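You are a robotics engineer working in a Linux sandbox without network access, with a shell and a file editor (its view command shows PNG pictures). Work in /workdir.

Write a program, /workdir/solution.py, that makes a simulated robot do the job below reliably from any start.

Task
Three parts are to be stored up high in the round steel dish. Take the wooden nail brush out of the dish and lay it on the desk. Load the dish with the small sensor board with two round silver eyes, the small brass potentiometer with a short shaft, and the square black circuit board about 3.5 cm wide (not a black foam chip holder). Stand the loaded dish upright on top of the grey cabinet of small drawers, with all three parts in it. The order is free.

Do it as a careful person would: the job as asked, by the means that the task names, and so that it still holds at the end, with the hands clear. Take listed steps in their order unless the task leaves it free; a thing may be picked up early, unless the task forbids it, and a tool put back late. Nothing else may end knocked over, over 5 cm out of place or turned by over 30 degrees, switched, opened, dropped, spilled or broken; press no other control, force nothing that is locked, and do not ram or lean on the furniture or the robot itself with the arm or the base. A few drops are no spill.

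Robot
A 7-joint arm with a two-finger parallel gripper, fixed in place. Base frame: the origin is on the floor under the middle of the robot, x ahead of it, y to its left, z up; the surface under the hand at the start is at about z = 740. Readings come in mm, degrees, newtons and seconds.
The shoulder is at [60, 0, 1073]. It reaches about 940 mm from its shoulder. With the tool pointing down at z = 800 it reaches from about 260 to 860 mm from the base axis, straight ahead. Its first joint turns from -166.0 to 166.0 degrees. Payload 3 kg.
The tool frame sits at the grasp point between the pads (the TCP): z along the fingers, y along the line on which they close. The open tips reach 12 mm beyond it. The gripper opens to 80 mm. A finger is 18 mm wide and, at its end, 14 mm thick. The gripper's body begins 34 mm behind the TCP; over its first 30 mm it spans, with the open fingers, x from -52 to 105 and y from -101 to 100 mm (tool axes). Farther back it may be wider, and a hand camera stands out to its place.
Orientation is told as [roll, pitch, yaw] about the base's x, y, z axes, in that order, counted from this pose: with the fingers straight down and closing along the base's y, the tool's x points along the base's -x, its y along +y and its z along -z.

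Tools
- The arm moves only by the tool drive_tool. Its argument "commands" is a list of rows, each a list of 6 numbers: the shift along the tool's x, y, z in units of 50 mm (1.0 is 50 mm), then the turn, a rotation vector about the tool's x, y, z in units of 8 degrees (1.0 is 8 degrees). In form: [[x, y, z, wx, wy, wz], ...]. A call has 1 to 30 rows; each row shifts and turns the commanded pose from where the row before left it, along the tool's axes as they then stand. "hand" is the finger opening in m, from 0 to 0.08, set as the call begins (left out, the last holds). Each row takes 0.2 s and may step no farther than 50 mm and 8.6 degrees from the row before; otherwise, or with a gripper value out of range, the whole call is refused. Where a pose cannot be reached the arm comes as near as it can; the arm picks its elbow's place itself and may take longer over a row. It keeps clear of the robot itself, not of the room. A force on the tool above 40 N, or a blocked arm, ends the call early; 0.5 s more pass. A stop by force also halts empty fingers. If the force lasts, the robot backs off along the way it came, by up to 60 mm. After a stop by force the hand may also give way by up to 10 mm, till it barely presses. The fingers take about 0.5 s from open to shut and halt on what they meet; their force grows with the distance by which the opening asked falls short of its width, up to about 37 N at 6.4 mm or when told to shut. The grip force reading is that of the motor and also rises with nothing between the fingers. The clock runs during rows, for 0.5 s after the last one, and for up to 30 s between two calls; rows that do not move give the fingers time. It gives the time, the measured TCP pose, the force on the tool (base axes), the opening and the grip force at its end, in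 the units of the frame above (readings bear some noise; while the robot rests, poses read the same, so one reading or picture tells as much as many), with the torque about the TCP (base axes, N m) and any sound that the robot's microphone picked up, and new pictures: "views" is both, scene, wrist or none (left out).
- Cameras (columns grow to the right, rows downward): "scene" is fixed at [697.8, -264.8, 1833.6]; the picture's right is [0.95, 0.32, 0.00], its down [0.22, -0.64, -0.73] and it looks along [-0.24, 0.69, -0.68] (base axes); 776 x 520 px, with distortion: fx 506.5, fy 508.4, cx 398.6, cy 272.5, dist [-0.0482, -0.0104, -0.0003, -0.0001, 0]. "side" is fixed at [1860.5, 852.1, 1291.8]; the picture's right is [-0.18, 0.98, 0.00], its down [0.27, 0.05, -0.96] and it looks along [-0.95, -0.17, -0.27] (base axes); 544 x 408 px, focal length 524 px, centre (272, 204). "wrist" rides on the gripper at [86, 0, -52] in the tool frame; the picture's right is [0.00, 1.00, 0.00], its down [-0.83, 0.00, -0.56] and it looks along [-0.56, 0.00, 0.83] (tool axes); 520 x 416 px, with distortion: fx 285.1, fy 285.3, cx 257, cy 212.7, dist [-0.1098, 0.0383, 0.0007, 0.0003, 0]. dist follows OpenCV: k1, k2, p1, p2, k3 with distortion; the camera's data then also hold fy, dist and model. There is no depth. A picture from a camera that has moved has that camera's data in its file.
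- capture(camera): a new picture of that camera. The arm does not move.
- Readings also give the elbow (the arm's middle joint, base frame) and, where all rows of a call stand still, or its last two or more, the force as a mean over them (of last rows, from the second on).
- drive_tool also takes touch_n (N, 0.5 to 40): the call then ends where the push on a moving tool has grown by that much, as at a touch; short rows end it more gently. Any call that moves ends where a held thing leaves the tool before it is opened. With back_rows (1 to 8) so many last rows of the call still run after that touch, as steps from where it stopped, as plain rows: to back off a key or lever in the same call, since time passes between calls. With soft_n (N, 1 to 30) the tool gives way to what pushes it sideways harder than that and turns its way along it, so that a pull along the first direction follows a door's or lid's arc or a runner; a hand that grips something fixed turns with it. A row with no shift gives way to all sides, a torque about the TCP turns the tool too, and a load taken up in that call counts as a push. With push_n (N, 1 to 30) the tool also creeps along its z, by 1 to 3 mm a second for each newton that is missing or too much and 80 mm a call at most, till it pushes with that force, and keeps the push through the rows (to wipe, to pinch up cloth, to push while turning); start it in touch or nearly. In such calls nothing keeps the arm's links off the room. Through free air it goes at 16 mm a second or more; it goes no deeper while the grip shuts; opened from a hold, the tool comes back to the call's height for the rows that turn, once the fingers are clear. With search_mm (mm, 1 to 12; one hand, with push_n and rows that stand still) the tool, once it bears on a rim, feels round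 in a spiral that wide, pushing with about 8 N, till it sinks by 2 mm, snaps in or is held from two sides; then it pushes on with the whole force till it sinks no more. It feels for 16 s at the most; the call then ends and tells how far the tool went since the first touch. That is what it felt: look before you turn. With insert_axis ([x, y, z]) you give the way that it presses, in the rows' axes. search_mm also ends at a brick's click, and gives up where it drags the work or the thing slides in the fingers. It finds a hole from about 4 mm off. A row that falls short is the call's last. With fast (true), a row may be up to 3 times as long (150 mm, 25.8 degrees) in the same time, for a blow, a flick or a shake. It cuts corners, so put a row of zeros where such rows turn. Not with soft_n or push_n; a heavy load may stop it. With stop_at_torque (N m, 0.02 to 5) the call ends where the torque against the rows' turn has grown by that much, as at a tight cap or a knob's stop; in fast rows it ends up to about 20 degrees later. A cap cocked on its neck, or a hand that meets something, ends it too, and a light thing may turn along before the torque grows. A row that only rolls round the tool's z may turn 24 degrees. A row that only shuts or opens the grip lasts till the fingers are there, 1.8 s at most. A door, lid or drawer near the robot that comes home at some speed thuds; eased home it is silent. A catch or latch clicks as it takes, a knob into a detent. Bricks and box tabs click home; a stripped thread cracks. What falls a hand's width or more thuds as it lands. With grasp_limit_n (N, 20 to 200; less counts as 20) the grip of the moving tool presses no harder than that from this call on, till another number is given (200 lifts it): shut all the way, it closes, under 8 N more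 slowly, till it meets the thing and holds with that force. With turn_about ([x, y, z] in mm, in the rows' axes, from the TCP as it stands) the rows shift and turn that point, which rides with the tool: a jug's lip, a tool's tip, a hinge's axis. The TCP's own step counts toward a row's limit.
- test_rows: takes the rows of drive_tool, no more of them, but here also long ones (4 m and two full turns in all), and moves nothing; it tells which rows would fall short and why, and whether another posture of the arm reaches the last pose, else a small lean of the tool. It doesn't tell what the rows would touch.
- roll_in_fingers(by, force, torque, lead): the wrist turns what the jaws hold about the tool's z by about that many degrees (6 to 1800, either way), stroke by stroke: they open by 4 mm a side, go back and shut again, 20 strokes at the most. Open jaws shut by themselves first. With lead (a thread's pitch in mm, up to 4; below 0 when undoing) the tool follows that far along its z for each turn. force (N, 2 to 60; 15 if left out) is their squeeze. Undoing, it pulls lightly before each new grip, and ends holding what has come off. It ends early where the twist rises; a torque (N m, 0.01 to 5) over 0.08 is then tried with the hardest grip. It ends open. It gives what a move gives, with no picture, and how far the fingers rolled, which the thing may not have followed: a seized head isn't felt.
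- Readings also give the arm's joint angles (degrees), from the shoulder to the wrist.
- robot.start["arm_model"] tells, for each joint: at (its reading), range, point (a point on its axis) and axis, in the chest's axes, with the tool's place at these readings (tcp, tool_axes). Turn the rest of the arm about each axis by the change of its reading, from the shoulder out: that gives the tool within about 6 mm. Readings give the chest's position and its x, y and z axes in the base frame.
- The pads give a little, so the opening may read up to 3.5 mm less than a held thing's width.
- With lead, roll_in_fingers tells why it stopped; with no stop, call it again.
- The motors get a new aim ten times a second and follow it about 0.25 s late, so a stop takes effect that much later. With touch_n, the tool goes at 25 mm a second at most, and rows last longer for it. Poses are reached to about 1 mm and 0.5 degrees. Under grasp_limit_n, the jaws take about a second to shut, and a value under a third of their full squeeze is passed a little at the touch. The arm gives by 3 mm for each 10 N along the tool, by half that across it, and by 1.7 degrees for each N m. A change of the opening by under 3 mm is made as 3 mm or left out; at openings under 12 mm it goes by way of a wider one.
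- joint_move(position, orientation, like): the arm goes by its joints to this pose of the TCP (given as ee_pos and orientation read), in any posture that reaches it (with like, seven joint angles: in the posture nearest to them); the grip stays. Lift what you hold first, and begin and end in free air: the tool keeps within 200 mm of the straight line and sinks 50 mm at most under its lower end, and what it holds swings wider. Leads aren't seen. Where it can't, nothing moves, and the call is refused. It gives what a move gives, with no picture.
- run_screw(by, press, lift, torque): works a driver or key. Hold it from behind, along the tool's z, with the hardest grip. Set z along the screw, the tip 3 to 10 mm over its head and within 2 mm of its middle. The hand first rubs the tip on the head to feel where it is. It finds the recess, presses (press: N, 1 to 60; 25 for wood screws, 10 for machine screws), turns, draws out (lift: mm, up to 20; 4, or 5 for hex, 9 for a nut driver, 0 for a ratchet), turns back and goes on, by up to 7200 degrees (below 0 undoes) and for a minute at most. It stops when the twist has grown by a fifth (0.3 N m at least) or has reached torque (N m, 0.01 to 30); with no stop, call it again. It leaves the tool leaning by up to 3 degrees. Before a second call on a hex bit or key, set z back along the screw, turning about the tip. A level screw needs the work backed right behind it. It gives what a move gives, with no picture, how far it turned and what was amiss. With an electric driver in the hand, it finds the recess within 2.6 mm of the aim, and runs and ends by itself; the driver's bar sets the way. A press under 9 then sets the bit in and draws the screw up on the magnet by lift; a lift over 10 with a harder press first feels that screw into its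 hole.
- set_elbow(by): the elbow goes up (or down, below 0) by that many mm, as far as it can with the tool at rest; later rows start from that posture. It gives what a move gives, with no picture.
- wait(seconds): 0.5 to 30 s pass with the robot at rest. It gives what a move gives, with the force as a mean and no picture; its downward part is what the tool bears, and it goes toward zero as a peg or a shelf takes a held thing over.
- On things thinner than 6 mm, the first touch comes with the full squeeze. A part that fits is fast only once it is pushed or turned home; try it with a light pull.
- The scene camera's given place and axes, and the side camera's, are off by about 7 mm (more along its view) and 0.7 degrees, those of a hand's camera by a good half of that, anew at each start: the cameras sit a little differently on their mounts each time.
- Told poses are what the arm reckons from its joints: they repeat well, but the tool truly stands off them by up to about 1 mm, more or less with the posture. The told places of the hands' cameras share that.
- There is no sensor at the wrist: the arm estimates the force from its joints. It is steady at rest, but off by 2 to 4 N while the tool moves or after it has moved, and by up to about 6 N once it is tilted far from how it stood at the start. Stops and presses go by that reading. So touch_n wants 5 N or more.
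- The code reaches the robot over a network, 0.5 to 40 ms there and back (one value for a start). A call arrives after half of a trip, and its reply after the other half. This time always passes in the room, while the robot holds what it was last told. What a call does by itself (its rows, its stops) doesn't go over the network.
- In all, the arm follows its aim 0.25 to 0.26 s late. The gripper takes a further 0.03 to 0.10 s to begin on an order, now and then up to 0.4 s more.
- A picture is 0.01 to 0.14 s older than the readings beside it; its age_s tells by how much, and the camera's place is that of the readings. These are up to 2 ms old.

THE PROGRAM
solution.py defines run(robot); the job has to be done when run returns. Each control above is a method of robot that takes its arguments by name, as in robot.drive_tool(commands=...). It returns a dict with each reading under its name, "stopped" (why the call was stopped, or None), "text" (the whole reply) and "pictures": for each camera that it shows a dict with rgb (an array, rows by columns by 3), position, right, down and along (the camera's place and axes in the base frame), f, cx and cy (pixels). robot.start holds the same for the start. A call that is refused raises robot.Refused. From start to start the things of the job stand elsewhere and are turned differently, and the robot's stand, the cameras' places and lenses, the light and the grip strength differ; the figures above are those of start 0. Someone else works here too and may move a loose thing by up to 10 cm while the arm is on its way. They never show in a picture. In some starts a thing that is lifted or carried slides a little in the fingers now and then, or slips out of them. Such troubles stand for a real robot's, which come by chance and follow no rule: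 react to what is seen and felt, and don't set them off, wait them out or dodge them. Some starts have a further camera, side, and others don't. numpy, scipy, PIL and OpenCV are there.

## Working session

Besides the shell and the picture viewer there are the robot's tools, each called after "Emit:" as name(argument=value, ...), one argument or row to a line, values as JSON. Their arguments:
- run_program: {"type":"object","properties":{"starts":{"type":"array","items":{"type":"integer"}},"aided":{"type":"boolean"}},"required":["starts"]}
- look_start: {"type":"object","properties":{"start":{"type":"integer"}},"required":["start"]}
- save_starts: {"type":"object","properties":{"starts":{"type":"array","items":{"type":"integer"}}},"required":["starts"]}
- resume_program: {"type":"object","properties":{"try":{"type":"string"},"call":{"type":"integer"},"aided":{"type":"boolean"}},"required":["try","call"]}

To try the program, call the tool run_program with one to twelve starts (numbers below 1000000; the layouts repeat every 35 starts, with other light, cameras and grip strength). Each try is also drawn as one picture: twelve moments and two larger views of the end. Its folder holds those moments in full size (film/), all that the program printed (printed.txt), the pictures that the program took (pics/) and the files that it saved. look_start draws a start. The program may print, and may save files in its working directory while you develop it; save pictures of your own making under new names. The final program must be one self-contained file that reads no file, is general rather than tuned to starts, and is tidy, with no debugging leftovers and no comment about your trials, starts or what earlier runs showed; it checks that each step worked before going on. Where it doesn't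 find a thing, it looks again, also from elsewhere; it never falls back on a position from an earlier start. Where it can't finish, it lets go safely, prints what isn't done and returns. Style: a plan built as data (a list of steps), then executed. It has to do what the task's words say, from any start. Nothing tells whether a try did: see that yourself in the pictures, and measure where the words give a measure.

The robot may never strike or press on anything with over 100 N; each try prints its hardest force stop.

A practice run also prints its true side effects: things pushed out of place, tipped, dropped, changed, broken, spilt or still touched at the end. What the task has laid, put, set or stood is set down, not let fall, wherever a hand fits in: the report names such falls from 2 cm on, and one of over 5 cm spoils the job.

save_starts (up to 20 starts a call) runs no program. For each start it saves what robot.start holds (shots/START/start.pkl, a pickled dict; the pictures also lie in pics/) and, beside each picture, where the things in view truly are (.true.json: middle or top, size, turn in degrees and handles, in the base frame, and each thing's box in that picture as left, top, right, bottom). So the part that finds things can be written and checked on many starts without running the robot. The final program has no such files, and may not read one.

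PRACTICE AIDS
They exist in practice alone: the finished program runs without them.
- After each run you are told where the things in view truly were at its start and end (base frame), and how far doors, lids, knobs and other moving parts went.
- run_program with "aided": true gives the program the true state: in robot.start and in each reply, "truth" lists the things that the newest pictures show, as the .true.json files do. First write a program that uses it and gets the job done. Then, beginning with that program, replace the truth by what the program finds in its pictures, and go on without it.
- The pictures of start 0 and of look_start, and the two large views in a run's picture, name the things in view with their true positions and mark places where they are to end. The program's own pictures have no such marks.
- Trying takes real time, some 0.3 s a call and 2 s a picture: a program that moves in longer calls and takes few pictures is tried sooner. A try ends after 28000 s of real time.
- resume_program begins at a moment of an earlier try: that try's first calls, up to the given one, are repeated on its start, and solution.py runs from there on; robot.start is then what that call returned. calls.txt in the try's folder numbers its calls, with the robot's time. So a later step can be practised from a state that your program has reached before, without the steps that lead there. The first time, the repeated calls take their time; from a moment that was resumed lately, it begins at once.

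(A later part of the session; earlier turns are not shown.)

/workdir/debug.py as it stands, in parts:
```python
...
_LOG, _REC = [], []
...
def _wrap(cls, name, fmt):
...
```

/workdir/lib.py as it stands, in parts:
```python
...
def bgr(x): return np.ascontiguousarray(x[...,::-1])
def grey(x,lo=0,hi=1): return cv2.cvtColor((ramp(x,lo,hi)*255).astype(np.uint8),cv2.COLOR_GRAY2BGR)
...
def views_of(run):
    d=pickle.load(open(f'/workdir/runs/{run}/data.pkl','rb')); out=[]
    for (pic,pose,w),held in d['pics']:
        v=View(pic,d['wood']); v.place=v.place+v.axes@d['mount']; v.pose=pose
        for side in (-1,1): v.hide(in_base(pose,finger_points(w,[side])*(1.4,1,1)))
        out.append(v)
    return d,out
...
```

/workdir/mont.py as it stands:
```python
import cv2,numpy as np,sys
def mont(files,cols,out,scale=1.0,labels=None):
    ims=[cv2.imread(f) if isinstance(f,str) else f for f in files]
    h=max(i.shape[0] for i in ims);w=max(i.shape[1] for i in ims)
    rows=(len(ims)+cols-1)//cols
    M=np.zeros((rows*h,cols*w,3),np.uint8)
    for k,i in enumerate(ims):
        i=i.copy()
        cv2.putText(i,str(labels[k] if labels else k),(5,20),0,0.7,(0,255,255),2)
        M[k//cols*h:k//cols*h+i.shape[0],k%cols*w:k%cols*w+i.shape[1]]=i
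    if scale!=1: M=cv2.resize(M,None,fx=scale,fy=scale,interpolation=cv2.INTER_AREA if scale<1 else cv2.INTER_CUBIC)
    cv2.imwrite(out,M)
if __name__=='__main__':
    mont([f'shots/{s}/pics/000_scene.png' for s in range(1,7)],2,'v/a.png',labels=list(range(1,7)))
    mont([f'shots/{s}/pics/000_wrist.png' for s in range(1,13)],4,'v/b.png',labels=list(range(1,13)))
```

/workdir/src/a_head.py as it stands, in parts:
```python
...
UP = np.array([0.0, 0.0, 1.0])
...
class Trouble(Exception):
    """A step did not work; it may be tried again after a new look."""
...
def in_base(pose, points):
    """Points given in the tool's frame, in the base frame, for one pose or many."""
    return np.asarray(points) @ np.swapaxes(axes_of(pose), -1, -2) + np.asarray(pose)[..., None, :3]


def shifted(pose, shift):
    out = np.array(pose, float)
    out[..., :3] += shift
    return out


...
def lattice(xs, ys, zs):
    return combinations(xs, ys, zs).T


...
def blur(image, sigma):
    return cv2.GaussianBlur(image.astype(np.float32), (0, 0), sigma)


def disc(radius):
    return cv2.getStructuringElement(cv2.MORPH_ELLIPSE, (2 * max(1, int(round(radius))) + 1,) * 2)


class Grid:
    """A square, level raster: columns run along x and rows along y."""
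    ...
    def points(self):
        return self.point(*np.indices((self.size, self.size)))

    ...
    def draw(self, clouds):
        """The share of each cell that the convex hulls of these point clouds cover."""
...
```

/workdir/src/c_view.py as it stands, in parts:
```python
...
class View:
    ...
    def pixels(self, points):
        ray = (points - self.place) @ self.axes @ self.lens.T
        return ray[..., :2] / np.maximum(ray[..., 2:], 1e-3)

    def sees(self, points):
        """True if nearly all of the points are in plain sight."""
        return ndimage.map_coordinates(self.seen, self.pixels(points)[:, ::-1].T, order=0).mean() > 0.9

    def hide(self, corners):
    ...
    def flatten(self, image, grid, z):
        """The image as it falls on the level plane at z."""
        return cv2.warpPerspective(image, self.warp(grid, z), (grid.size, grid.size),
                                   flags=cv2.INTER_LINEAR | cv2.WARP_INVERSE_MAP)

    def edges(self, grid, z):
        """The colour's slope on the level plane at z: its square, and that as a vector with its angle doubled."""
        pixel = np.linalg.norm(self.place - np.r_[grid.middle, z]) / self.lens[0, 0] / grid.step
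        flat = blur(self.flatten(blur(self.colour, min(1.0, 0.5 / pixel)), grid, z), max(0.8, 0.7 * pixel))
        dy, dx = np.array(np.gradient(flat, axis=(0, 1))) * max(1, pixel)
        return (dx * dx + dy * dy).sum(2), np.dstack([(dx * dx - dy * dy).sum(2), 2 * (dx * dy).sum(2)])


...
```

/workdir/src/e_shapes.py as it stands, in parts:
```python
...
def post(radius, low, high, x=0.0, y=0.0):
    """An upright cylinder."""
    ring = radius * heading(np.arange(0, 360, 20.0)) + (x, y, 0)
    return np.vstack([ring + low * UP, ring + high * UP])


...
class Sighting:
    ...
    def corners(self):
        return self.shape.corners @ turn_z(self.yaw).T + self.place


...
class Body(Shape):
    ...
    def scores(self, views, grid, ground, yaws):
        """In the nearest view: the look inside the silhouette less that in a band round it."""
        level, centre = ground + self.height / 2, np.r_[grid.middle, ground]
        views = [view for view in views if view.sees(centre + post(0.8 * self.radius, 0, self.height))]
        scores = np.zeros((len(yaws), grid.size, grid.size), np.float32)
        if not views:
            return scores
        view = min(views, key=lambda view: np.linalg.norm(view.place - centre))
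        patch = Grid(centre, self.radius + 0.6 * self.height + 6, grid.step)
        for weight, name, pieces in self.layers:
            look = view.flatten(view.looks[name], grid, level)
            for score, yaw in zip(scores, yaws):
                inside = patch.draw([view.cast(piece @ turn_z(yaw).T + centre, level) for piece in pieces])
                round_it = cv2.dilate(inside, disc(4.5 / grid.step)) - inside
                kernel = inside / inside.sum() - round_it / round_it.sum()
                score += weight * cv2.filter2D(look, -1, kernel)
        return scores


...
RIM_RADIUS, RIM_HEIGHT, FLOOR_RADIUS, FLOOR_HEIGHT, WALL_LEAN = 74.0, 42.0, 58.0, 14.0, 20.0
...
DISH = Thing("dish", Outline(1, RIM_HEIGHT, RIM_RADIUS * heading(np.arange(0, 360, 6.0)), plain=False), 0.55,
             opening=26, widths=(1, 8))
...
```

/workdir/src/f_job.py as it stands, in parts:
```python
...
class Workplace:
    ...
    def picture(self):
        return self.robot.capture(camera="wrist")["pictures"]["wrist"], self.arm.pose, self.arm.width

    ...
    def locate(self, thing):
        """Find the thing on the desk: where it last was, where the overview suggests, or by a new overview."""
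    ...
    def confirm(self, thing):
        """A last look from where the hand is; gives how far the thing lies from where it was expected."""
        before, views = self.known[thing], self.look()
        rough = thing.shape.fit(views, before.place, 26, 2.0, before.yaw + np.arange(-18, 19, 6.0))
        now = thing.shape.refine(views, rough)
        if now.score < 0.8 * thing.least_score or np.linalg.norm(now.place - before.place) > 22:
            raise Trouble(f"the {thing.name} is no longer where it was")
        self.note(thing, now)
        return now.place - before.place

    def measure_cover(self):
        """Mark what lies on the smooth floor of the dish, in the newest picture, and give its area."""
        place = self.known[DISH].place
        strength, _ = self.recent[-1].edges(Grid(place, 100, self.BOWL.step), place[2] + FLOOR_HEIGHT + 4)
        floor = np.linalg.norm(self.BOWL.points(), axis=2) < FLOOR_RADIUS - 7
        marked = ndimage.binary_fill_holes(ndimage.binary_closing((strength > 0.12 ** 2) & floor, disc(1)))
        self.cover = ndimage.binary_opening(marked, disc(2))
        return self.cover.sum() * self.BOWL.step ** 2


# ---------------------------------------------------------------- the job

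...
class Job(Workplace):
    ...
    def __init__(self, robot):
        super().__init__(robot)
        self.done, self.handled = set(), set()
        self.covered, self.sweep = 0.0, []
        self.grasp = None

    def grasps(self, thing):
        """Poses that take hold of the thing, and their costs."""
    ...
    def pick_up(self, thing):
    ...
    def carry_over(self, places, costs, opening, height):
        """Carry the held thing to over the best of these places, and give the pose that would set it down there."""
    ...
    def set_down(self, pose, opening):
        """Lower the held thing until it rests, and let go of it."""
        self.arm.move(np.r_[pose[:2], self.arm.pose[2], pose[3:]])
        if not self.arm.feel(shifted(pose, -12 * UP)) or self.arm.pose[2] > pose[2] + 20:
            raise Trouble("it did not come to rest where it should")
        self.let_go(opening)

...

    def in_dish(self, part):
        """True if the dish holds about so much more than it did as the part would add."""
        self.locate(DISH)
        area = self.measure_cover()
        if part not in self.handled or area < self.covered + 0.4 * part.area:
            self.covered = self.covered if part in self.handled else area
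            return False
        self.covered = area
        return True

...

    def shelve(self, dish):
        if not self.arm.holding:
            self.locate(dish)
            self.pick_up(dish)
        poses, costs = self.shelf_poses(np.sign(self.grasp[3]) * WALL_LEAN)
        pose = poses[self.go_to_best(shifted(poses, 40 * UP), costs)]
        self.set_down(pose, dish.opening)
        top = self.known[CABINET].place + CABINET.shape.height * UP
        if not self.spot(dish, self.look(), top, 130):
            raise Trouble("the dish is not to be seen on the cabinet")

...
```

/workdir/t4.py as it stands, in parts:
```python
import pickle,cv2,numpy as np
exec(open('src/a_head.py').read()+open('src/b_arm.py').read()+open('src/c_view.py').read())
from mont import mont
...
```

```bash
cd /workdir && cat debug.py lib.py lg.sh mk.sh; ./lg.sh runs/013_start8 | tail -70
```

```text
# ---- development logging (not part of the final program)
import pickle, time
_LOG, _REC = [], []
def _say(job, *a): _LOG.append('%6.1f ' % job.arm.reply['t'] + ' '.join(str(x) for x in a))
def _r(x, n=0): return np.round(x, n).tolist() if n else np.rint(x).astype(int).tolist()
def _wrap(cls, name, fmt):
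    f = getattr(cls, name)
    def g(self, *a, **k):
        try: out = f(self, *a, **k)
        except Exception as e:
            _say(_J[0], name, 'RAISED', repr(e), _r(_J[0].arm.pose), _r(_J[0].arm.reply['joint angles']), _J[0].arm.reply.get('stopped')); raise
        m = fmt(self, out, *a, **k)
        if m: _say(_J[0], name, m)
        return out
    setattr(cls, name, g)
_J = []
_S = lambda s: None if s is None else (_r(s.place), round(float(s.yaw)), round(s.score, 2))
_wrap(Workplace, 'spot', lambda j, o, t, *a: f'{t.name} {_S(o)}')
_wrap(Workplace, 'confirm', lambda j, o, t: f'{t.name} {_r(o,1)} {_S(j.known[t])}')
_wrap(Workplace, 'guesses', lambda j, o, t, *a: f'{t.name} {[_r(p[:2]) for p in o]}')
_wrap(Workplace, 'measure_cover', lambda j, o: (_REC.append(('cover', len(_PICS) - 1, j.known[DISH].place, j.cover)), f'{o}')[1])
_wrap(Workplace, 'go_to_best', lambda j, o, p, c, **k: f'{_r(j.arm.pose)} cost {c[o]:.1f} q {_r(j.arm.reply["joint angles"])}')
_wrap(Workplace, 'route_to', lambda j, o, *a: 'NONE' if o is None else f'via {[_r(p[:3]) for p in o[:-1]]}' if len(o) > 1 else '')
_wrap(Workplace, 'survey', lambda j, o: f'mount {_r(j.mount,1)}')
_wrap(Arm, 'feel', lambda a, o, p: f'{o} at {_r(a.pose[:3],1)} aim {_r(p[:3],1)} F {a.reply["ft_force"]} w {a.width}')
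_wrap(Arm, 'set_fingers', lambda a, o, w: f'{w:.0f} -> {a.width}')
_wrap(Arm, 'can_follow', lambda a, o, p: '' if o else 'NO')
_wrap(Arm, 'move', lambda *a, **k: '')
_PICS = []
_wrap(Workplace, 'picture', lambda j, o: (_PICS.append((o, j.arm.holding)), f'#{len(_PICS)-1}')[1])
_init = Job.__init__
def _init2(self, robot): _init(self, robot); _J.append(self)
Job.__init__ = _init2
_run = run
def run(robot):
    t = time.process_time()
    try: _run(robot)
    finally:
        j = _J[0]; _LOG.append('cpu %.0f' % (time.process_time() - t))
        open('log.txt', 'w').write('\n'.join(_LOG) + '\n')
        pickle.dump(dict(pics=_PICS, rec=_REC, wood=j.wood, mount=j.mount, start=dict(robot.start)), open('data.pkl', 'wb'))
import glob,pickle,time,sys
exec(''.join(open(f).read() for f in sorted(glob.glob('/workdir/src/[a-e]_*.py'))))
from mont import mont
def data(s,run='007'):
    return pickle.load(open(f'/workdir/runs/{run}_start{s}/data.pkl','rb'))
def bgr(x): return np.ascontiguousarray(x[...,::-1])
def grey(x,lo=0,hi=1): return cv2.cvtColor((ramp(x,lo,hi)*255).astype(np.uint8),cv2.COLOR_GRAY2BGR)
def load(s,run='007'):
    d=data(s,run); L=d['log']; wood=wood_colour(np.vstack([l['pic']['rgb'] for l in L[:5]])); vs=[View(l['pic'],wood) for l in L]
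    e=mount_shift(vs[:5],L[4]['pose'],L[4]['width'])
    for v,l in zip(vs,L):
        v.place=v.place+v.axes@e; v.name=l['name']; v.pose=l['pose']
        for side in (-1,1): v.hide(in_base(l['pose'],finger_points(l['width'],[side])*[1.3,1,1]))
    K=Kinematics(d['start']); desk=Desk(Grid(K.shoulder,REACH+140,4.0),vs[:5])
    for v in vs: desk.carve(v)
    d['desk']=desk
    return d,vs,e
def inframe(v,img,c,yaw,z,half,step):
    g=Grid(c,half*1.42,step); f=v.flatten(img,g,z); n=g.size//2
    M=cv2.getRotationMatrix2D((n,n),yaw,1); f=cv2.warpAffine(f,M,(g.size,g.size)); k=int(half/step)
    return f[n-k:n+k+1,n-k:n+k+1]
def views_of(run):
    d=pickle.load(open(f'/workdir/runs/{run}/data.pkl','rb')); out=[]
    for (pic,pose,w),held in d['pics']:
        v=View(pic,d['wood']); v.place=v.place+v.axes@d['mount']; v.pose=pose
        for side in (-1,1): v.hide(in_base(pose,finger_points(w,[side])*(1.4,1,1)))
        out.append(v)
    return d,out
def fake_job(run,n=6):
    G={}; exec(''.join(open(f).read() for f in sorted(glob.glob('/workdir/src/[a-z]_*.py'))),G)
    d=pickle.load(open(f'/workdir/runs/{run}/data.pkl','rb'))
    class R: start=d['start']
    j=G['Job'](R); j.wood,j.mount=d['wood'],d['mount']
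    j.overview=[j.view_from(*p) for p,h in d['pics'][:n]]; j.desk=G['Desk'](j.grid,j.overview[:6])
    for v in j.overview: j.desk.carve(v)
    p=d['pics'][n-1][0]; j.arm.reply=dict(ee_pos=list(p[1][:3]),orientation=list(p[1][3:]),width=p[2])
    return G,j,d
#!/bin/sh
# compact log: lg.sh run [from-pattern]
awk '/ picture /{printf " %s",$3; next}{printf "\n%s",$0}' runs/$1/log.txt | sed -e 's/go_to_best/go/' -e 's/, /,/g' -e 's/set_fingers/grip/' -e 's/Trouble//' -e 's/^ *//' | sed -n "/${2:-mount}/,\$p" | cut -c1-175
#!/bin/sh
cd /workdir; cat src/[a-z]_*.py $1 > solution.py; python -c "import solution" && wc -l solution.pyawk: fatal: cannot open file `runs/runs/013_start8/log.txt' for reading: No such file or directory
```

```bash
cd /workdir && ./lg.sh 013_start8 | head -70; python - <<'E'
from lib import *
for run in ('013_start8','013_start0'):
    d,vs=views_of(run); ims=[]
    for _,i,place,cover in d['rec'][:6]:
        g=Grid(place,80,0.8); im=bgr(vs[i].flatten(vs[i].rgb,g,place[2]+18))
        c=cv2.resize(cover[10:-10,10:-10].astype(np.uint8),(g.size,g.size),interpolation=0)
        cs,_=cv2.findContours(c,cv2.RETR_LIST,cv2.CHAIN_APPROX_NONE); cv2.drawContours(im,cs,-1,(0,0,255),1)
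        cv2.putText(im,str(i),(2,14),0,0.5,(0,255,0)); ims.append(im)
    mont(ims,6,f'v/{run}.png',1)
a=cv2.imread('v/013_start8.png');b=cv2.imread('v/013_start0.png');w=max(a.shape[1],b.shape[1])
cv2.imwrite('v/a.png',np.vstack([np.pad(x,((0,0),(0,w-x.shape[1]),(0,0))) for x in (a,b)]))
E
```

```text
25.9 survey mount [3.7,3.4,-8.6]
33.5 go [252,-516,1396,0,-12,-70] cost 1.0 q [-44,-1,-25,74,0,95,1] #6
36.3 go [480,-358,1396,0,-12,-40] cost 1.0 q [-29,-1,-11,74,0,95,0] #7
39.0 go [601,-112,1397,0,-12,-12] cost 1.0 q [-14,0,2,73,0,95,0] #8
41.9 go [586,166,1398,0,-12,17] cost 1.0 q [1,0,16,73,0,95,0] #9
41.9 guesses cabinet [[832,7],[74,-923],[836,-100]]
56.2 go [720,-32,1321,0,-12,18] cost 1.0 q [-10,18,8,60,2,91,-21] #10
58.6 go [687,53,1372,0,-12,-18] cost 1.5 q [2,16,6,55,-7,98,24] #11
58.6 spot cabinet ([832,9,740],90,0.61)
58.6 guesses dish [[342,-200],[378,104],[342,84],[374,-192]]
72.0 go [406,-222,979,0,24,-17] cost 0.2 q [-18,-3,-12,134,-6,73,-10] #12
72.0 spot dish ([341,-198,740],0,0.83)
72.0 spot nail brush ([339,-200,754],89,0.48)
74.9 grip 58 -> 57.9
79.6 go [339,-211,836,0,-10,89] cost 1.6 q [-6,1,-32,160,19,27,-144] #13
79.6 confirm nail brush [0.4,-3.2,0.0] ([340,-203,754],89,0.76)
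85.8 feel False at [339.8,-204.4,779.5] aim [339.8,-204.5,779.4] F [-2.6,-0.5,-0.6] w 57.9
87.1 grip 0 -> 35.8
88.7 route_to via [[340,-204,825],[316,-417,825]]
97.8 go [317,-417,816,0,-10,89] cost -6.7 q [-36,22,-22,132,22,38,-166] #14
104.1 feel True at [315.8,-417.1,765.3] aim [316.1,-417.3,753.4] F [-1.2,-0.3,1.2] w 35.8
105.5 grip 58 -> 57.6 #15
107.2 confirm nail brush [0.0,-1.2,0.0] ([316,-417,740],89,0.36)
110.8 go [379,-143,977,0,24,55] cost 0.6 q [-11,-22,-4,156,-29,58,-51] #16
110.8 spot dish ([343,-199,740],-1,0.8)
110.8 measure_cover 0.0
110.8 guesses sensor board [[426,-496],[568,40],[502,-224],[504,-180]]
116.3 go [477,-458,881,0,24,36] cost 0.4 q [-28,30,-16,108,-21,50,-64] #17
116.3 spot sensor board ([427,-497,740],125,0.88)
118.4 grip 60 -> 60.8
123.9 go [424,-492,812,0,-5,-55] cost 6.0 q [-50,32,-4,117,5,26,-2] #18
123.9 confirm sensor board [0.0,0.7,0.0] ([427,-496,740],127,0.77)
130.2 feel False at [427.5,-495.3,754.8] aim [427.0,-495.3,754.2] F [-0.9,-0.5,1.6] w 60.8
132.0 grip 0 -> 41.0
133.5 route_to via [[427,-494,838],[344,-208,838]]
142.8 go [344,-208,838,0,6,-53] cost -0.7 q [-37,0,0,161,4,24,13] #19
142.8 confirm dish [-1.0,2.0,0.0] ([342,-197,740],-19,0.57)
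150.7 feel True at [342.5,-205.9,770.5] aim [343.2,-206.4,756.1] F [-1.7,0.9,0.0] w 41.0
152.0 grip 51 -> 50.9
155.7 go [383,-252,978,0,24,-53] cost 0.2 q [-37,-3,-3,134,5,73,10] #20
155.7 spot dish ([341,-197,740],1,0.81)
155.7 measure_cover 360.0
158.2 go [334,-187,972,0,18,-53] cost 1.6 q [-35,-20,-1,153,5,64,14] #21
158.2 spot dish ([341,-198,740],-1,0.81)
158.2 measure_cover 1288.0
158.2 guesses black board [[626,-698],[626,-738],[238,-640],[572,-42]]
166.8 go [602,-638,873,0,24,111] cost 1.9 q [-58,59,14,65,-31,37,-143] #22
166.8 spot black board None
170.8 go [602,-634,993,0,24,111] cost 0.2 q [-59,49,16,65,-28,47,-146] #23
170.8 spot black board None
175.4 go [587,-686,873,0,24,128] cost 1.6 q [-59,66,12,51,-15,40,-174] #24
175.4 spot black board None
179.6 go [583,-684,993,0,24,127] cost 2.1 q [-60,56,13,53,-14,48,-175] #25
179.6 spot black board None
185.5 go [261,-581,873,0,24,70] cost 0.8 q [-49,25,-22,125,-26,15,-114] #26
185.5 spot black board ([238,-640,740],67,0.9)
187.7 grip 50 -> 50.9
189.3 go [237,-640,811,0,0,67] cost 0.0 q [-75,40,0,100,0,40,-141] #27
189.3 confirm black board [0.0,0.7,0.0] ([238,-639,740],67,0.85)
195.7 feel False at [238.2,-639.0,753.1] aim [238.1,-639.2,753.5] F [-0.9,0.2,0.3] w 50.9
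197.0 grip 0 -> 33.0
206.7 go [333,-168,837,0,-10,107] cost 1.7 q [-57,-4,25,165,18,27,-156] #28
206.7 confirm dish [-3.0,-2.0,0.0] ([338,-200,740],-18,0.49)
214.8 feel True at [331.1,-169.6,768.7] aim [330.8,-170.1,755.3] F [-0.5,-1.5,-0.4] w 33.0
215.9 grip 43 -> 42.9
222.6 go [377,-145,978,0,24,54] cost 0.8 q [-36,-24,22,157,-17,55,-60] #29
222.6 spot dish ([343,-199,740],0,0.81)
222.6 measure_cover 308.0
228.0 go [381,-145,922,0,24,55] cost 1.8 q [-38,-15,23,159,-24,46,-53] #30
228.0 spot dish ([342,-198,740],0,0.81)
```

View /workdir/v/a.png

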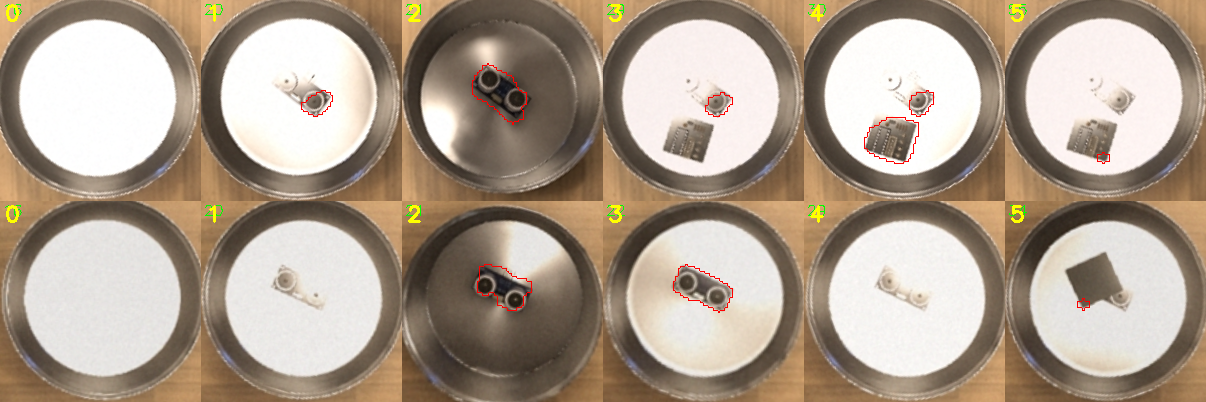

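```bash
cd /workdir && python - <<'E'
from lib import *
ims=[]
for run in ('013_start8','013_start0'):
    d,vs=views_of(run); place=d['rec'][1][2]; seen=[]
    for i,v in enumerate(vs):
        if i<d['rec'][1][1] or not v.sees(place+post(40,14,14)): continue
        ray=place-v.place; dist=np.linalg.norm(ray)
        if dist>420: continue
        if any(np.linalg.norm(v.place-p)<25 for p in seen): continue
        seen.append(v.place)
        g=Grid(place,70,0.9); im=bgr(v.flatten(v.rgb,g,place[2]+18))
        cv2.putText(im,'r%d a%d d%d'%(np.degrees(np.arccos(-ray[2]/dist)),np.degrees(np.arccos(-v.axes[2,2])),dist),(2,150),0,0.5,(0,0,255),1); ims.append(im)
mont(ims,8,'v/a.png',1); print(len(ims))
E
```

```text
9
```

View /workdir/v/a.png

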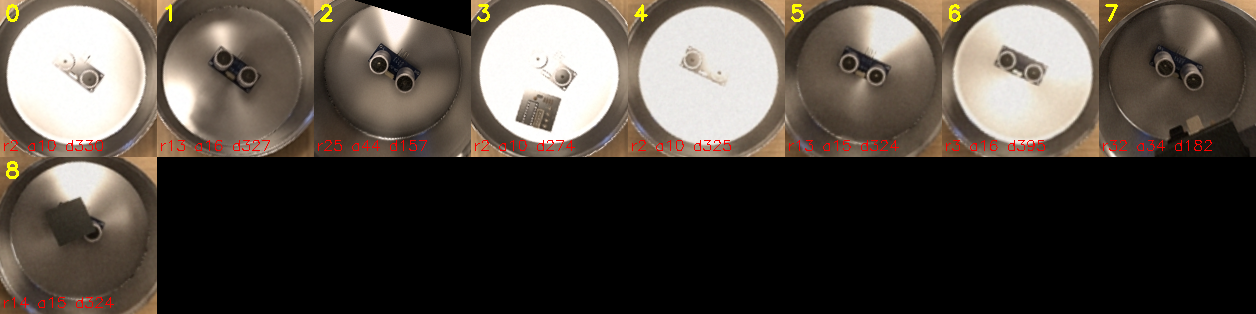

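```bash
cd /workdir && cat > t5.py <<'E'
from lib import *
BOWL=Grid((0,0),100,2.0)
def detail(v,place):
    fine=np.abs(blur(v.colour[...,2],0.6)-blur(v.colour[...,2],1.8))
    g=Grid(place,100,2.0)
    return v.flatten(blur(fine,1.5),g,place[2]+18)
ims=[];ims2=[]
for run in ('013_start8','013_start0'):
    d,vs=views_of(run); place=d['rec'][1][2]; seen=[]
    for i,v in enumerate(vs):
        if i<d['rec'][0][1] or not v.sees(place+post(40,14,14)): continue
        ray=place-v.place; dist=np.linalg.norm(ray)
        if dist>420 or dist<200: continue
        if any(np.linalg.norm(v.place-p)<25 for p in seen) and i not in [r[1] for r in d['rec'][:6]]: continue
        seen.append(v.place)
        g=Grid(place,70,1); im=bgr(v.flatten(v.rgb,g,place[2]+18))
        D=detail(v,place); floor=np.linalg.norm(BOWL.points(),axis=2)<50
        print(run,i,np.percentile(D[floor],(25,50,75,95)).round(4))
        m=cv2.resize(grey(D,0,0.03)[15:-15,15:-15],(g.size,g.size),interpolation=0)
        th=0.006+1.5*np.percentile(D[floor],30)
        c=ndimage.binary_opening(ndimage.binary_fill_holes(ndimage.binary_closing((D>th)&floor,disc(2))),disc(1))
        c=cv2.resize(c[15:-15,15:-15].astype(np.uint8),(g.size,g.size),interpolation=0)
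        cs,_=cv2.findContours(c,cv2.RETR_LIST,cv2.CHAIN_APPROX_NONE); cv2.drawContours(im,cs,-1,(0,0,255),1)
        ims.append(np.vstack([im,m]))
mont(ims,8,'v/a.png',1); print(len(ims))
E
python t5.py
```

```text
013_start8 16 [0.0006 0.0007 0.0008 0.0011]
013_start8 20 [0.0009 0.0012 0.0024 0.0569]
013_start8 21 [0.0042 0.0063 0.0176 0.1742]
013_start8 29 [0.0013 0.0018 0.0206 0.0783]
013_start8 30 [0.001  0.0014 0.0227 0.0915]
013_start8 55 [0.0013 0.0018 0.0171 0.0702]
013_start0 16 [0.002  0.0023 0.0027 0.0034]
013_start0 20 [0.0019 0.0024 0.003  0.0302]
013_start0 21 [0.0057 0.0075 0.013  0.1848]
013_start0 22 [0.0023 0.0029 0.0069 0.1059]
013_start0 29 [0.0019 0.0023 0.003  0.0262]
013_start0 34 [0.0022 0.003  0.0083 0.0804]
013_start0 35 [0.0064 0.0087 0.0143 0.0926]
13
```

View /workdir/v/a.png

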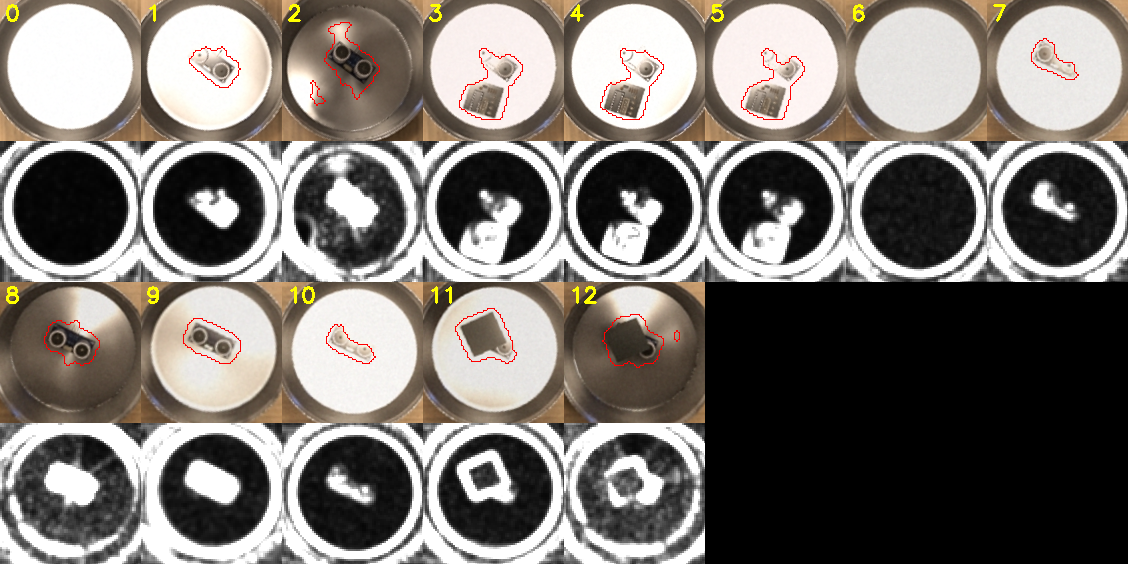

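```bash
cd /workdir && python - <<'E'
import re
def sub(f,a,b):
    s=open(f).read(); assert s.count(a)==1,(f,a,s.count(a)); open(f,'w').write(s.replace(a,b))
f='src/c_view.py'
sub(f,'''    def sees(self, points):
        """True if nearly all of the points are in plain sight."""
        return ndimage.map_coordinates(self.seen, self.pixels(points)[:, ::-1].T, order=0).mean() > 0.9
''','''    def share_seen(self, points):
        return ndimage.map_coordinates(self.seen, self.pixels(points)[:, ::-1].T, order=0).mean()
''')
sub(f,'''    def edges(self, grid, z):''','''    def detail(self, grid, z):
        """How much sharp detail there is on the level plane at z; glare and sheen have little."""
        light = self.colour[..., 2]
        return self.flatten(blur(np.abs(blur(light, 0.6) - blur(light, 1.8)), 1.5), grid, z)

    def edges(self, grid, z):''')
sub('src/e_shapes.py','view.sees(centre + post(0.8 * self.radius, 0, self.height))]','view.share_seen(centre + post(0.8 * self.radius, 0, self.height)) > 0.9]')
f='src/f_job.py'
s=open(f).read()
i=s.index('    def measure_cover'); j=s.index('# ---------------------------------------------------------------- the job')
s=s[:i]+'''    def contents(self):
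        """The cells of the dish's smooth floor on which something lies, in the newest picture."""
        place = self.known[DISH].place
        detail = self.recent[-1].detail(Grid(place, 100, self.BOWL.step), place[2] + FLOOR_HEIGHT + 4)
        floor = np.linalg.norm(self.BOWL.points(), axis=2) < FLOOR_RADIUS - 8
        marked = floor & (detail > 0.005 + 3 * np.percentile(detail[floor], 25))
        return ndimage.binary_opening(ndimage.binary_fill_holes(ndimage.binary_closing(marked, disc(2))), disc(1))


'''+s[j:]
i=s.index('    def in_dish'); j=s.index('    def shelve')
s=s[:i]+'''    def has_gained(self, part):
        """Look into the dish; True if it holds something new that is large enough to be the part."""
        self.locate(DISH)
        contents = self.contents()
        new = contents & ~ndimage.binary_dilation(self.cover, disc(2))
        gained = new.sum() * self.BOWL.step ** 2 > 0.25 * part.area
        self.cover |= contents & gained
        return gained

    def load(self, part):
        if self.arm.holding:
            self.locate(DISH)
        elif part in self.handled and self.has_gained(part):
            return
        else:
            self.locate(part)
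            self.pick_up(part)
        rims, rim_costs = self.grasps(DISH)
        offsets = lattice(range(-32, 33, 8), range(-32, 33, 8), [FLOOR_HEIGHT])
        offsets = offsets[np.hypot(*offsets[:, :2].T) < 35]
        places, opening = self.known[DISH].place + offsets, self.arm.width + 10
        spread = np.linalg.norm(places - rims[np.argmin(rim_costs), :3], axis=1) + np.linalg.norm(offsets, axis=1)
        pose, _ = self.carry_over(places, -spread / 25, opening, 50)
        pose = shifted(pose, self.confirm(DISH))
        footprint = self.BOWL.draw([in_base(pose, self.load_points) - self.known[DISH].place]) > 0.5
        self.set_down(pose, opening)
        if not self.has_gained(part):
            raise Trouble(f"the {part.name} is not to be seen in the dish")
        self.cover |= footprint

'''+s[j:]
open(f,'w').write(s)
sub(f,'''        if now.score < 0.8 * thing.least_score or np.linalg.norm(now.place - before.place) > 22:''','''        least = 0.8 * thing.least_score * max(0.7, views[0].share_seen(now.corners() + (thing is DISH) * RIM_HEIGHT * UP))
        if now.score < least or np.linalg.norm(now.place - before.place) > 22:''')
sub(f,'''        self.covered, self.sweep = 0.0, []
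        self.grasp = None
''','''        self.sweep = []
        self.grasp = self.taken = None
''')
sub('debug.py',"_wrap(Workplace, 'measure_cover', lambda j, o: (_REC.append(('cover', len(_PICS) - 1, j.known[DISH].place, j.cover)), f'{o}')[1])","_wrap(Workplace, 'contents', lambda j, o: (_REC.append(('cover', len(_PICS) - 1, j.known[DISH].place, o)), f'{o.sum()*4} new {(o & ~ndimage.binary_dilation(j.cover, disc(2))).sum()*4}')[1])")
E
./mk.sh debug.py
```

```text
1078 solution.py
```

Emit:
run_program(
  starts=[8,2],
)

```text
start 8: the program ran to its end; ended at 634 s after 462 calls; force stops 0; side effects: none; picture: runs/014_start8/film.png
truly, at the start (base frame, mm): nail brush middle [340.0, -200.0, 771.0], turned -90.0 degrees; electronics desk top [450.0, -480.0, 740.0], turned -90.0 degrees; distance sensor middle [430.0, -499.0, 747.0], turned 36.0 degrees; parts dish top [340.0, -200.0, 754.0], turned -90.0 degrees; brass potentiometer middle [483.0, -549.0, 748.0], turned 94.0 degrees; stepper driver board middle [238.0, -639.0, 744.0], turned -113.0 degrees; steel parts dish middle [340.0, -200.0, 761.0], turned -90.0 degrees; small parts cabinet top top [835.0, 10.0, 1040.0], turned -90.0 degrees
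truly, at the end (base frame, mm): nail brush middle [316.0, -412.0, 757.0], turned -91.0 degrees; electronics desk top [450.0, -480.0, 740.0], turned -90.0 degrees; distance sensor middle [835.0, 21.0, 1061.0], turned -12.0 degrees; parts dish top [831.0, 10.0, 1054.0], turned 104.0 degrees; brass potentiometer middle [802.0, 8.0, 1062.0], turned 85.0 degrees; stepper driver board middle [838.0, -13.0, 1058.0], turned 102.0 degrees; steel parts dish middle [831.0, 10.0, 1061.0], turned 104.0 degrees; small parts cabinet top top [835.0, 10.0, 1040.0], turned -90.0 degrees; microfibre cloth middle [339.0, 108.0, 761.0], its own corners [[384.0, 211.0, 743.0], [420.0, 95.0, 743.0], [289.0, -22.0, 743.0], [339.0, 167.0, 804.0]], 28% lying open; spare relay middle [782.0, 156.0, 978.0], turned -83.0 degrees; spare relay middle [782.0, 183.0, 978.0], turned -91.0 degrees; brass spacer middle [780.0, 58.0, 978.0], turned -90.0 degrees; brass spacer middle [780.0, 30.0, 978.0], turned -96.0 degrees; heat sink middle [780.0, 127.0, 906.0], turned -81.0 degrees; heat sink middle [780.0, 155.0, 906.0], turned -97.0 degrees; heat sink middle [780.0, 183.0, 906.0], turned -81.0 degrees
truly, parts that move: top second small parts cabinet drawer slides from 0 (shut) to 125 (open) mm: 0 at the start, 0 to 0 on the way, 0 at the end; top left small parts cabinet drawer slides from 0 (shut) to 125 (open) mm: 0 at the start, 0 to 0 on the way, 0 at the end; top third small parts cabinet drawer slides from 0 (shut) to 125 (open) mm: 0 at the start, 0 to 0 on the way, 0 at the end; top right small parts cabinet drawer slides from 0 (shut) to 125 (open) mm: 0 at the start, 0 to 0 on the way, 0 at the end; second right small parts cabinet drawer slides from 0 (shut) to 125 (open) mm: 0 at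 the start, 0 to 0 on the way, 0 at the end; heat dial turns from 0 (shut) to 270 (open) degrees: 0 at the start, 0 to 0 on the way, 0 at the end; station power key slides from 0 (shut) to 2 (open) mm: -0 at the start, -0 to -0 on the way, -0 at the end; second third small parts cabinet drawer slides from 0 (shut) to 125 (open) mm: 0 at the start, 0 to 0 on the way, 0 at the end
Trying to stand the dish on the cabinet: the dish is not to be seen on the cabinet.
Trying to stand the dish on the cabinet: the dish is not to be seen.
Trying to stand the dish on the cabinet: the dish is not to be seen.
Trying to stand the dish on the cabinet: the dish is not to be seen.
Trying to stand the dish on the cabinet: the dish is not to be seen.
Not done: stand the dish on the cabinet.

start 2: the program ran to its end; ended at 249 s after 185 calls; force stops 0; side effects: none; picture: runs/014_start2/film.png
truly, at the start (base frame, mm): nail brush middle [300.0, 390.0, 771.0], turned 0.0 degrees; electronics desk top [580.0, 500.0, 740.0], turned 0.0 degrees; distance sensor middle [635.0, 316.0, 747.0], turned -85.0 degrees; parts dish top [300.0, 390.0, 754.0], turned 0.0 degrees; brass potentiometer middle [676.0, 289.0, 748.0], turned -42.0 degrees; stepper driver board middle [696.0, 496.0, 744.0], turned 168.0 degrees; steel parts dish middle [300.0, 390.0, 761.0], turned 0.0 degrees; small parts cabinet top top [90.0, 885.0, 1040.0], turned 0.0 degrees
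truly, at the end (base frame, mm): nail brush middle [529.0, 400.0, 757.0], turned 0.0 degrees; electronics desk top [580.0, 500.0, 740.0], turned 0.0 degrees; distance sensor middle [281.0, 393.0, 761.0], turned -85.0 degrees; parts dish top [300.0, 390.0, 754.0], turned 0.0 degrees; brass potentiometer middle [676.0, 289.0, 748.0], turned -42.0 degrees; stepper driver board middle [397.0, 426.0, 744.0], turned 135.0 degrees; steel parts dish middle [300.0, 390.0, 761.0], turned 0.0 degrees; small parts cabinet top top [90.0, 885.0, 1040.0], turned 0.0 degrees; driver chip middle [404.0, 427.0, 747.0], turned 135.0 degrees; black jumper cap middle [390.0, 436.0, 747.0], turned 135.0 degrees; soldering iron middle [514.0, 556.0, 780.0], turned 0.0 degrees; LED lamp board middle [300.0, 555.0, 749.0], turned 0.0 degrees; iron stand middle [528.0, 555.0, 763.0], turned 0.0 degrees; supply lead plug middle [281.0, 563.0, 768.0], turned 0.0 degrees; iron cord middle [425.0, 633.0, 751.0]; supply lead middle [310.0, 632.0, 760.0]
truly, parts that move: top second small parts cabinet drawer slides from 0 (shut) to 125 (open) mm: 0 at the start, 0 to 0 on the way, 0 at the end; top left small parts cabinet drawer slides from 0 (shut) to 125 (open) mm: 0 at the start, 0 to 0 on the way, 0 at the end; top third small parts cabinet drawer slides from 0 (shut) to 125 (open) mm: 0 at the start, 0 to 0 on the way, 0 at the end; second second small parts cabinet drawer slides from 0 (shut) to 125 (open) mm: 0 at the start, 0 to 0 on the way, 0 at the end; second left small parts cabinet drawer slides from 0 (shut) to 125 (open) mm: 0 at the start, 0 to 0 on the way, 0 at the end; second third small parts cabinet drawer slides from 0 (shut) to 125 (open) mm: 0 at the start, 0 to 0 on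 the way, 0 at the end; top right small parts cabinet drawer slides from 0 (shut) to 125 (open) mm: 0 at the start, 0 to 0 on the way, 0 at the end; third second small parts cabinet drawer slides from 0 (shut) to 125 (open) mm: 0 at the start, 0 to 0 on the way, 0 at the end
Trying to put the black board in the dish: it slipped out of the fingers.
Trying to put the black board in the dish: the hand met something over the black board.
Trying to put the black board in the dish: the hand met something over the black board.
Trying to put the black board in the dish: the hand met something over the black board.
Trying to put the black board in the dish: the hand met something over the black board.
Not done: put the black board in the dish; put the potentiometer in the dish; stand the dish on the cabinet.
```

```bash
cd /workdir && ./lg.sh 014_start8 'guesses potent' | head -42; echo ======; ./lg.sh 014_start2 'RAISED' | head -24
```

```text
220.8 guesses potentiometer [[480,-548],[478,-738],[520,-740],[476,-824]]
227.8 go [516,-496,868,0,24,55] cost 0.2 q [-39,35,-5,101,-30,44,-76] #28
227.8 spot potentiometer ([478,-547,740],3,0.78)
231.3 grip 38 -> 38.1
235.7 go [456,-547,811,0,-20,3] cost 2.8 q [-68,41,13,104,20,28,-79] #29
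235.7 confirm potentiometer [-0.6,1.2,0.0] ([478,-546,740],4,0.77)
241.8 feel False at [474.4,-546.3,757.0] aim [474.8,-546.3,756.4] F [-0.5,-0.6,1.4] w 38.1
243.2 grip 0 -> 21.1
244.7 route_to via [[422,-478,850],[462,-263,850]]
260.9 go [378,-207,821,0,-20,165] cost 1.3 q [-63,13,30,146,-17,44,-182] #30
260.9 confirm dish [-2.0,-4.0,0.0] ([341,-203,740],-18,0.53)
267.4 feel True at [376.3,-212.3,771.0] aim [375.8,-211.7,758.4] F [0.7,-0.2,-2.2] w 21.1
268.6 grip 31 -> 31.0
277.1 go [380,-148,978,0,24,54] cost 1.3 q [-43,-24,28,156,-14,54,-63] #31
277.1 spot dish ([343,-199,740],0,0.81)
277.1 contents 3816 new 772
280.7 go [380,-145,922,0,24,55] cost 1.8 q [-46,-16,31,159,-21,45,-55] #32
280.7 spot dish ([343,-199,740],0,0.81)
283.5 grip 26 -> 26.2
288.3 go [421,-154,829,20,0,120] cost 0.0 q [-43,10,23,147,-30,41,-115] #33
288.3 confirm dish [-0.0,-2.0,0.0] ([343,-201,740],-19,0.65)
295.0 feel False at [403.8,-166.9,774.1] aim [403.9,-165.8,774.5] F [0.3,-0.6,-3.5] w 26.2
296.3 grip 0 -> 2.6
297.9 route_to via [[438,-182,1114],[778,-36,1114]]
312.8 go [778,-36,1115,20,0,-50] cost 0.0 q [-22,22,20,88,8,57,42]
318.4 feel True at [778.0,-36.3,1075.1] aim [778.1,-36.0,1062.5] F [-1.7,-0.8,0.6] w 2.6
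319.7 grip 26 -> 25.6 #34
321.4 spot dish None
324.4 guesses dish [[340,-200],[378,104],[342,84],[374,-210]]
328.8 go [379,-253,978,0,24,-54] cost 0.2 q [-42,-3,1,135,6,72,10] #35
328.8 spot dish None
331.7 go [384,-257,1098,0,24,-54] cost 0.4 q [-41,-10,0,123,5,90,12] #36
331.7 spot dish None
336.7 go [429,34,971,0,30,-54] cost 0.9 q [-27,-11,22,145,28,70,32] #37
336.7 spot dish None
340.5 go [420,47,1098,0,24,-54] cost 0.3 q [-27,-27,22,139,26,85,39] #38
340.5 spot dish None
344.2 go [380,28,978,0,24,-55] cost 1.2 q [-26,-25,22,156,29,68,32] #39
344.2 spot dish None
348.4 go [346,82,1106,0,12,-38] cost 1.5 q [2,-43,7,150,13,81,41] #40
348.4 spot dish None
352.7 go [430,-248,979,0,24,-34] cost 0.2 q [-16,3,-18,126,1,74,-1] #41
======
184.3 move RAISED Slipped('it slipped out of the fingers') [393,410,849,0,15,154] [58,18,-5,133,-28,29,-76] stopped in row 12: the held thing left the tool; the commanded pose
184.3 go RAISED Slipped('it slipped out of the fingers') [393,410,849,0,15,154] [58,18,-5,133,-28,29,-76] stopped in row 12: the held thing left the tool; the commanded pose i
187.2 go [242,427,978,0,24,148] cost 0.2 q [68,-3,6,137,-28,56,-57] #22
187.2 spot dish ([297,391,740],0,0.81)
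187.2 contents 948 new 0
190.1 go [345,450,873,0,24,141] cost 0.3 q [65,18,-2,126,-33,46,-52] #23
190.1 spot black board ([397,427,740],135,0.84)
192.9 grip 50 -> 49.6
195.3 go [396,428,812,0,0,136] cost 8.4 q [44,26,8,128,-7,28,-79] #24
195.3 confirm black board [0.0,-0.7,0.0] ([397,427,740],135,0.88)
198.7 feel True at [396.6,427.2,793.9] aim [396.7,426.7,753.5] F [1.4,-1.3,3.6] w 49.6
202.8 go [253,441,978,0,24,131] cost 0.2 q [62,3,11,129,-23,64,-45] #25
202.8 spot dish ([300,391,740],-1,0.81)
202.8 contents 932 new 0
205.8 go [361,480,873,0,24,124] cost 0.3 q [59,26,4,113,-27,57,-42] #26
205.8 spot black board ([397,427,740],135,0.85)
208.4 grip 50 -> 49.6
211.1 go [396,427,812,0,0,135] cost 8.8 q [38,26,13,128,-13,28,-75] #27
211.1 confirm black board [0.0,0.0,0.0] ([397,427,740],135,0.88)
214.3 feel True at [396.4,427.0,793.9] aim [396.7,426.7,753.5] F [0.1,-1.9,3.6] w 49.6
218.3 go [256,442,978,0,24,131] cost 0.2 q [55,3,18,128,-24,65,-44] #28
218.3 spot dish ([298,390,740],0,0.82)
218.3 contents 916 new 0
222.3 go [360,480,873,0,24,124] cost 0.3 q [51,26,13,113,-31,58,-40] #29
```

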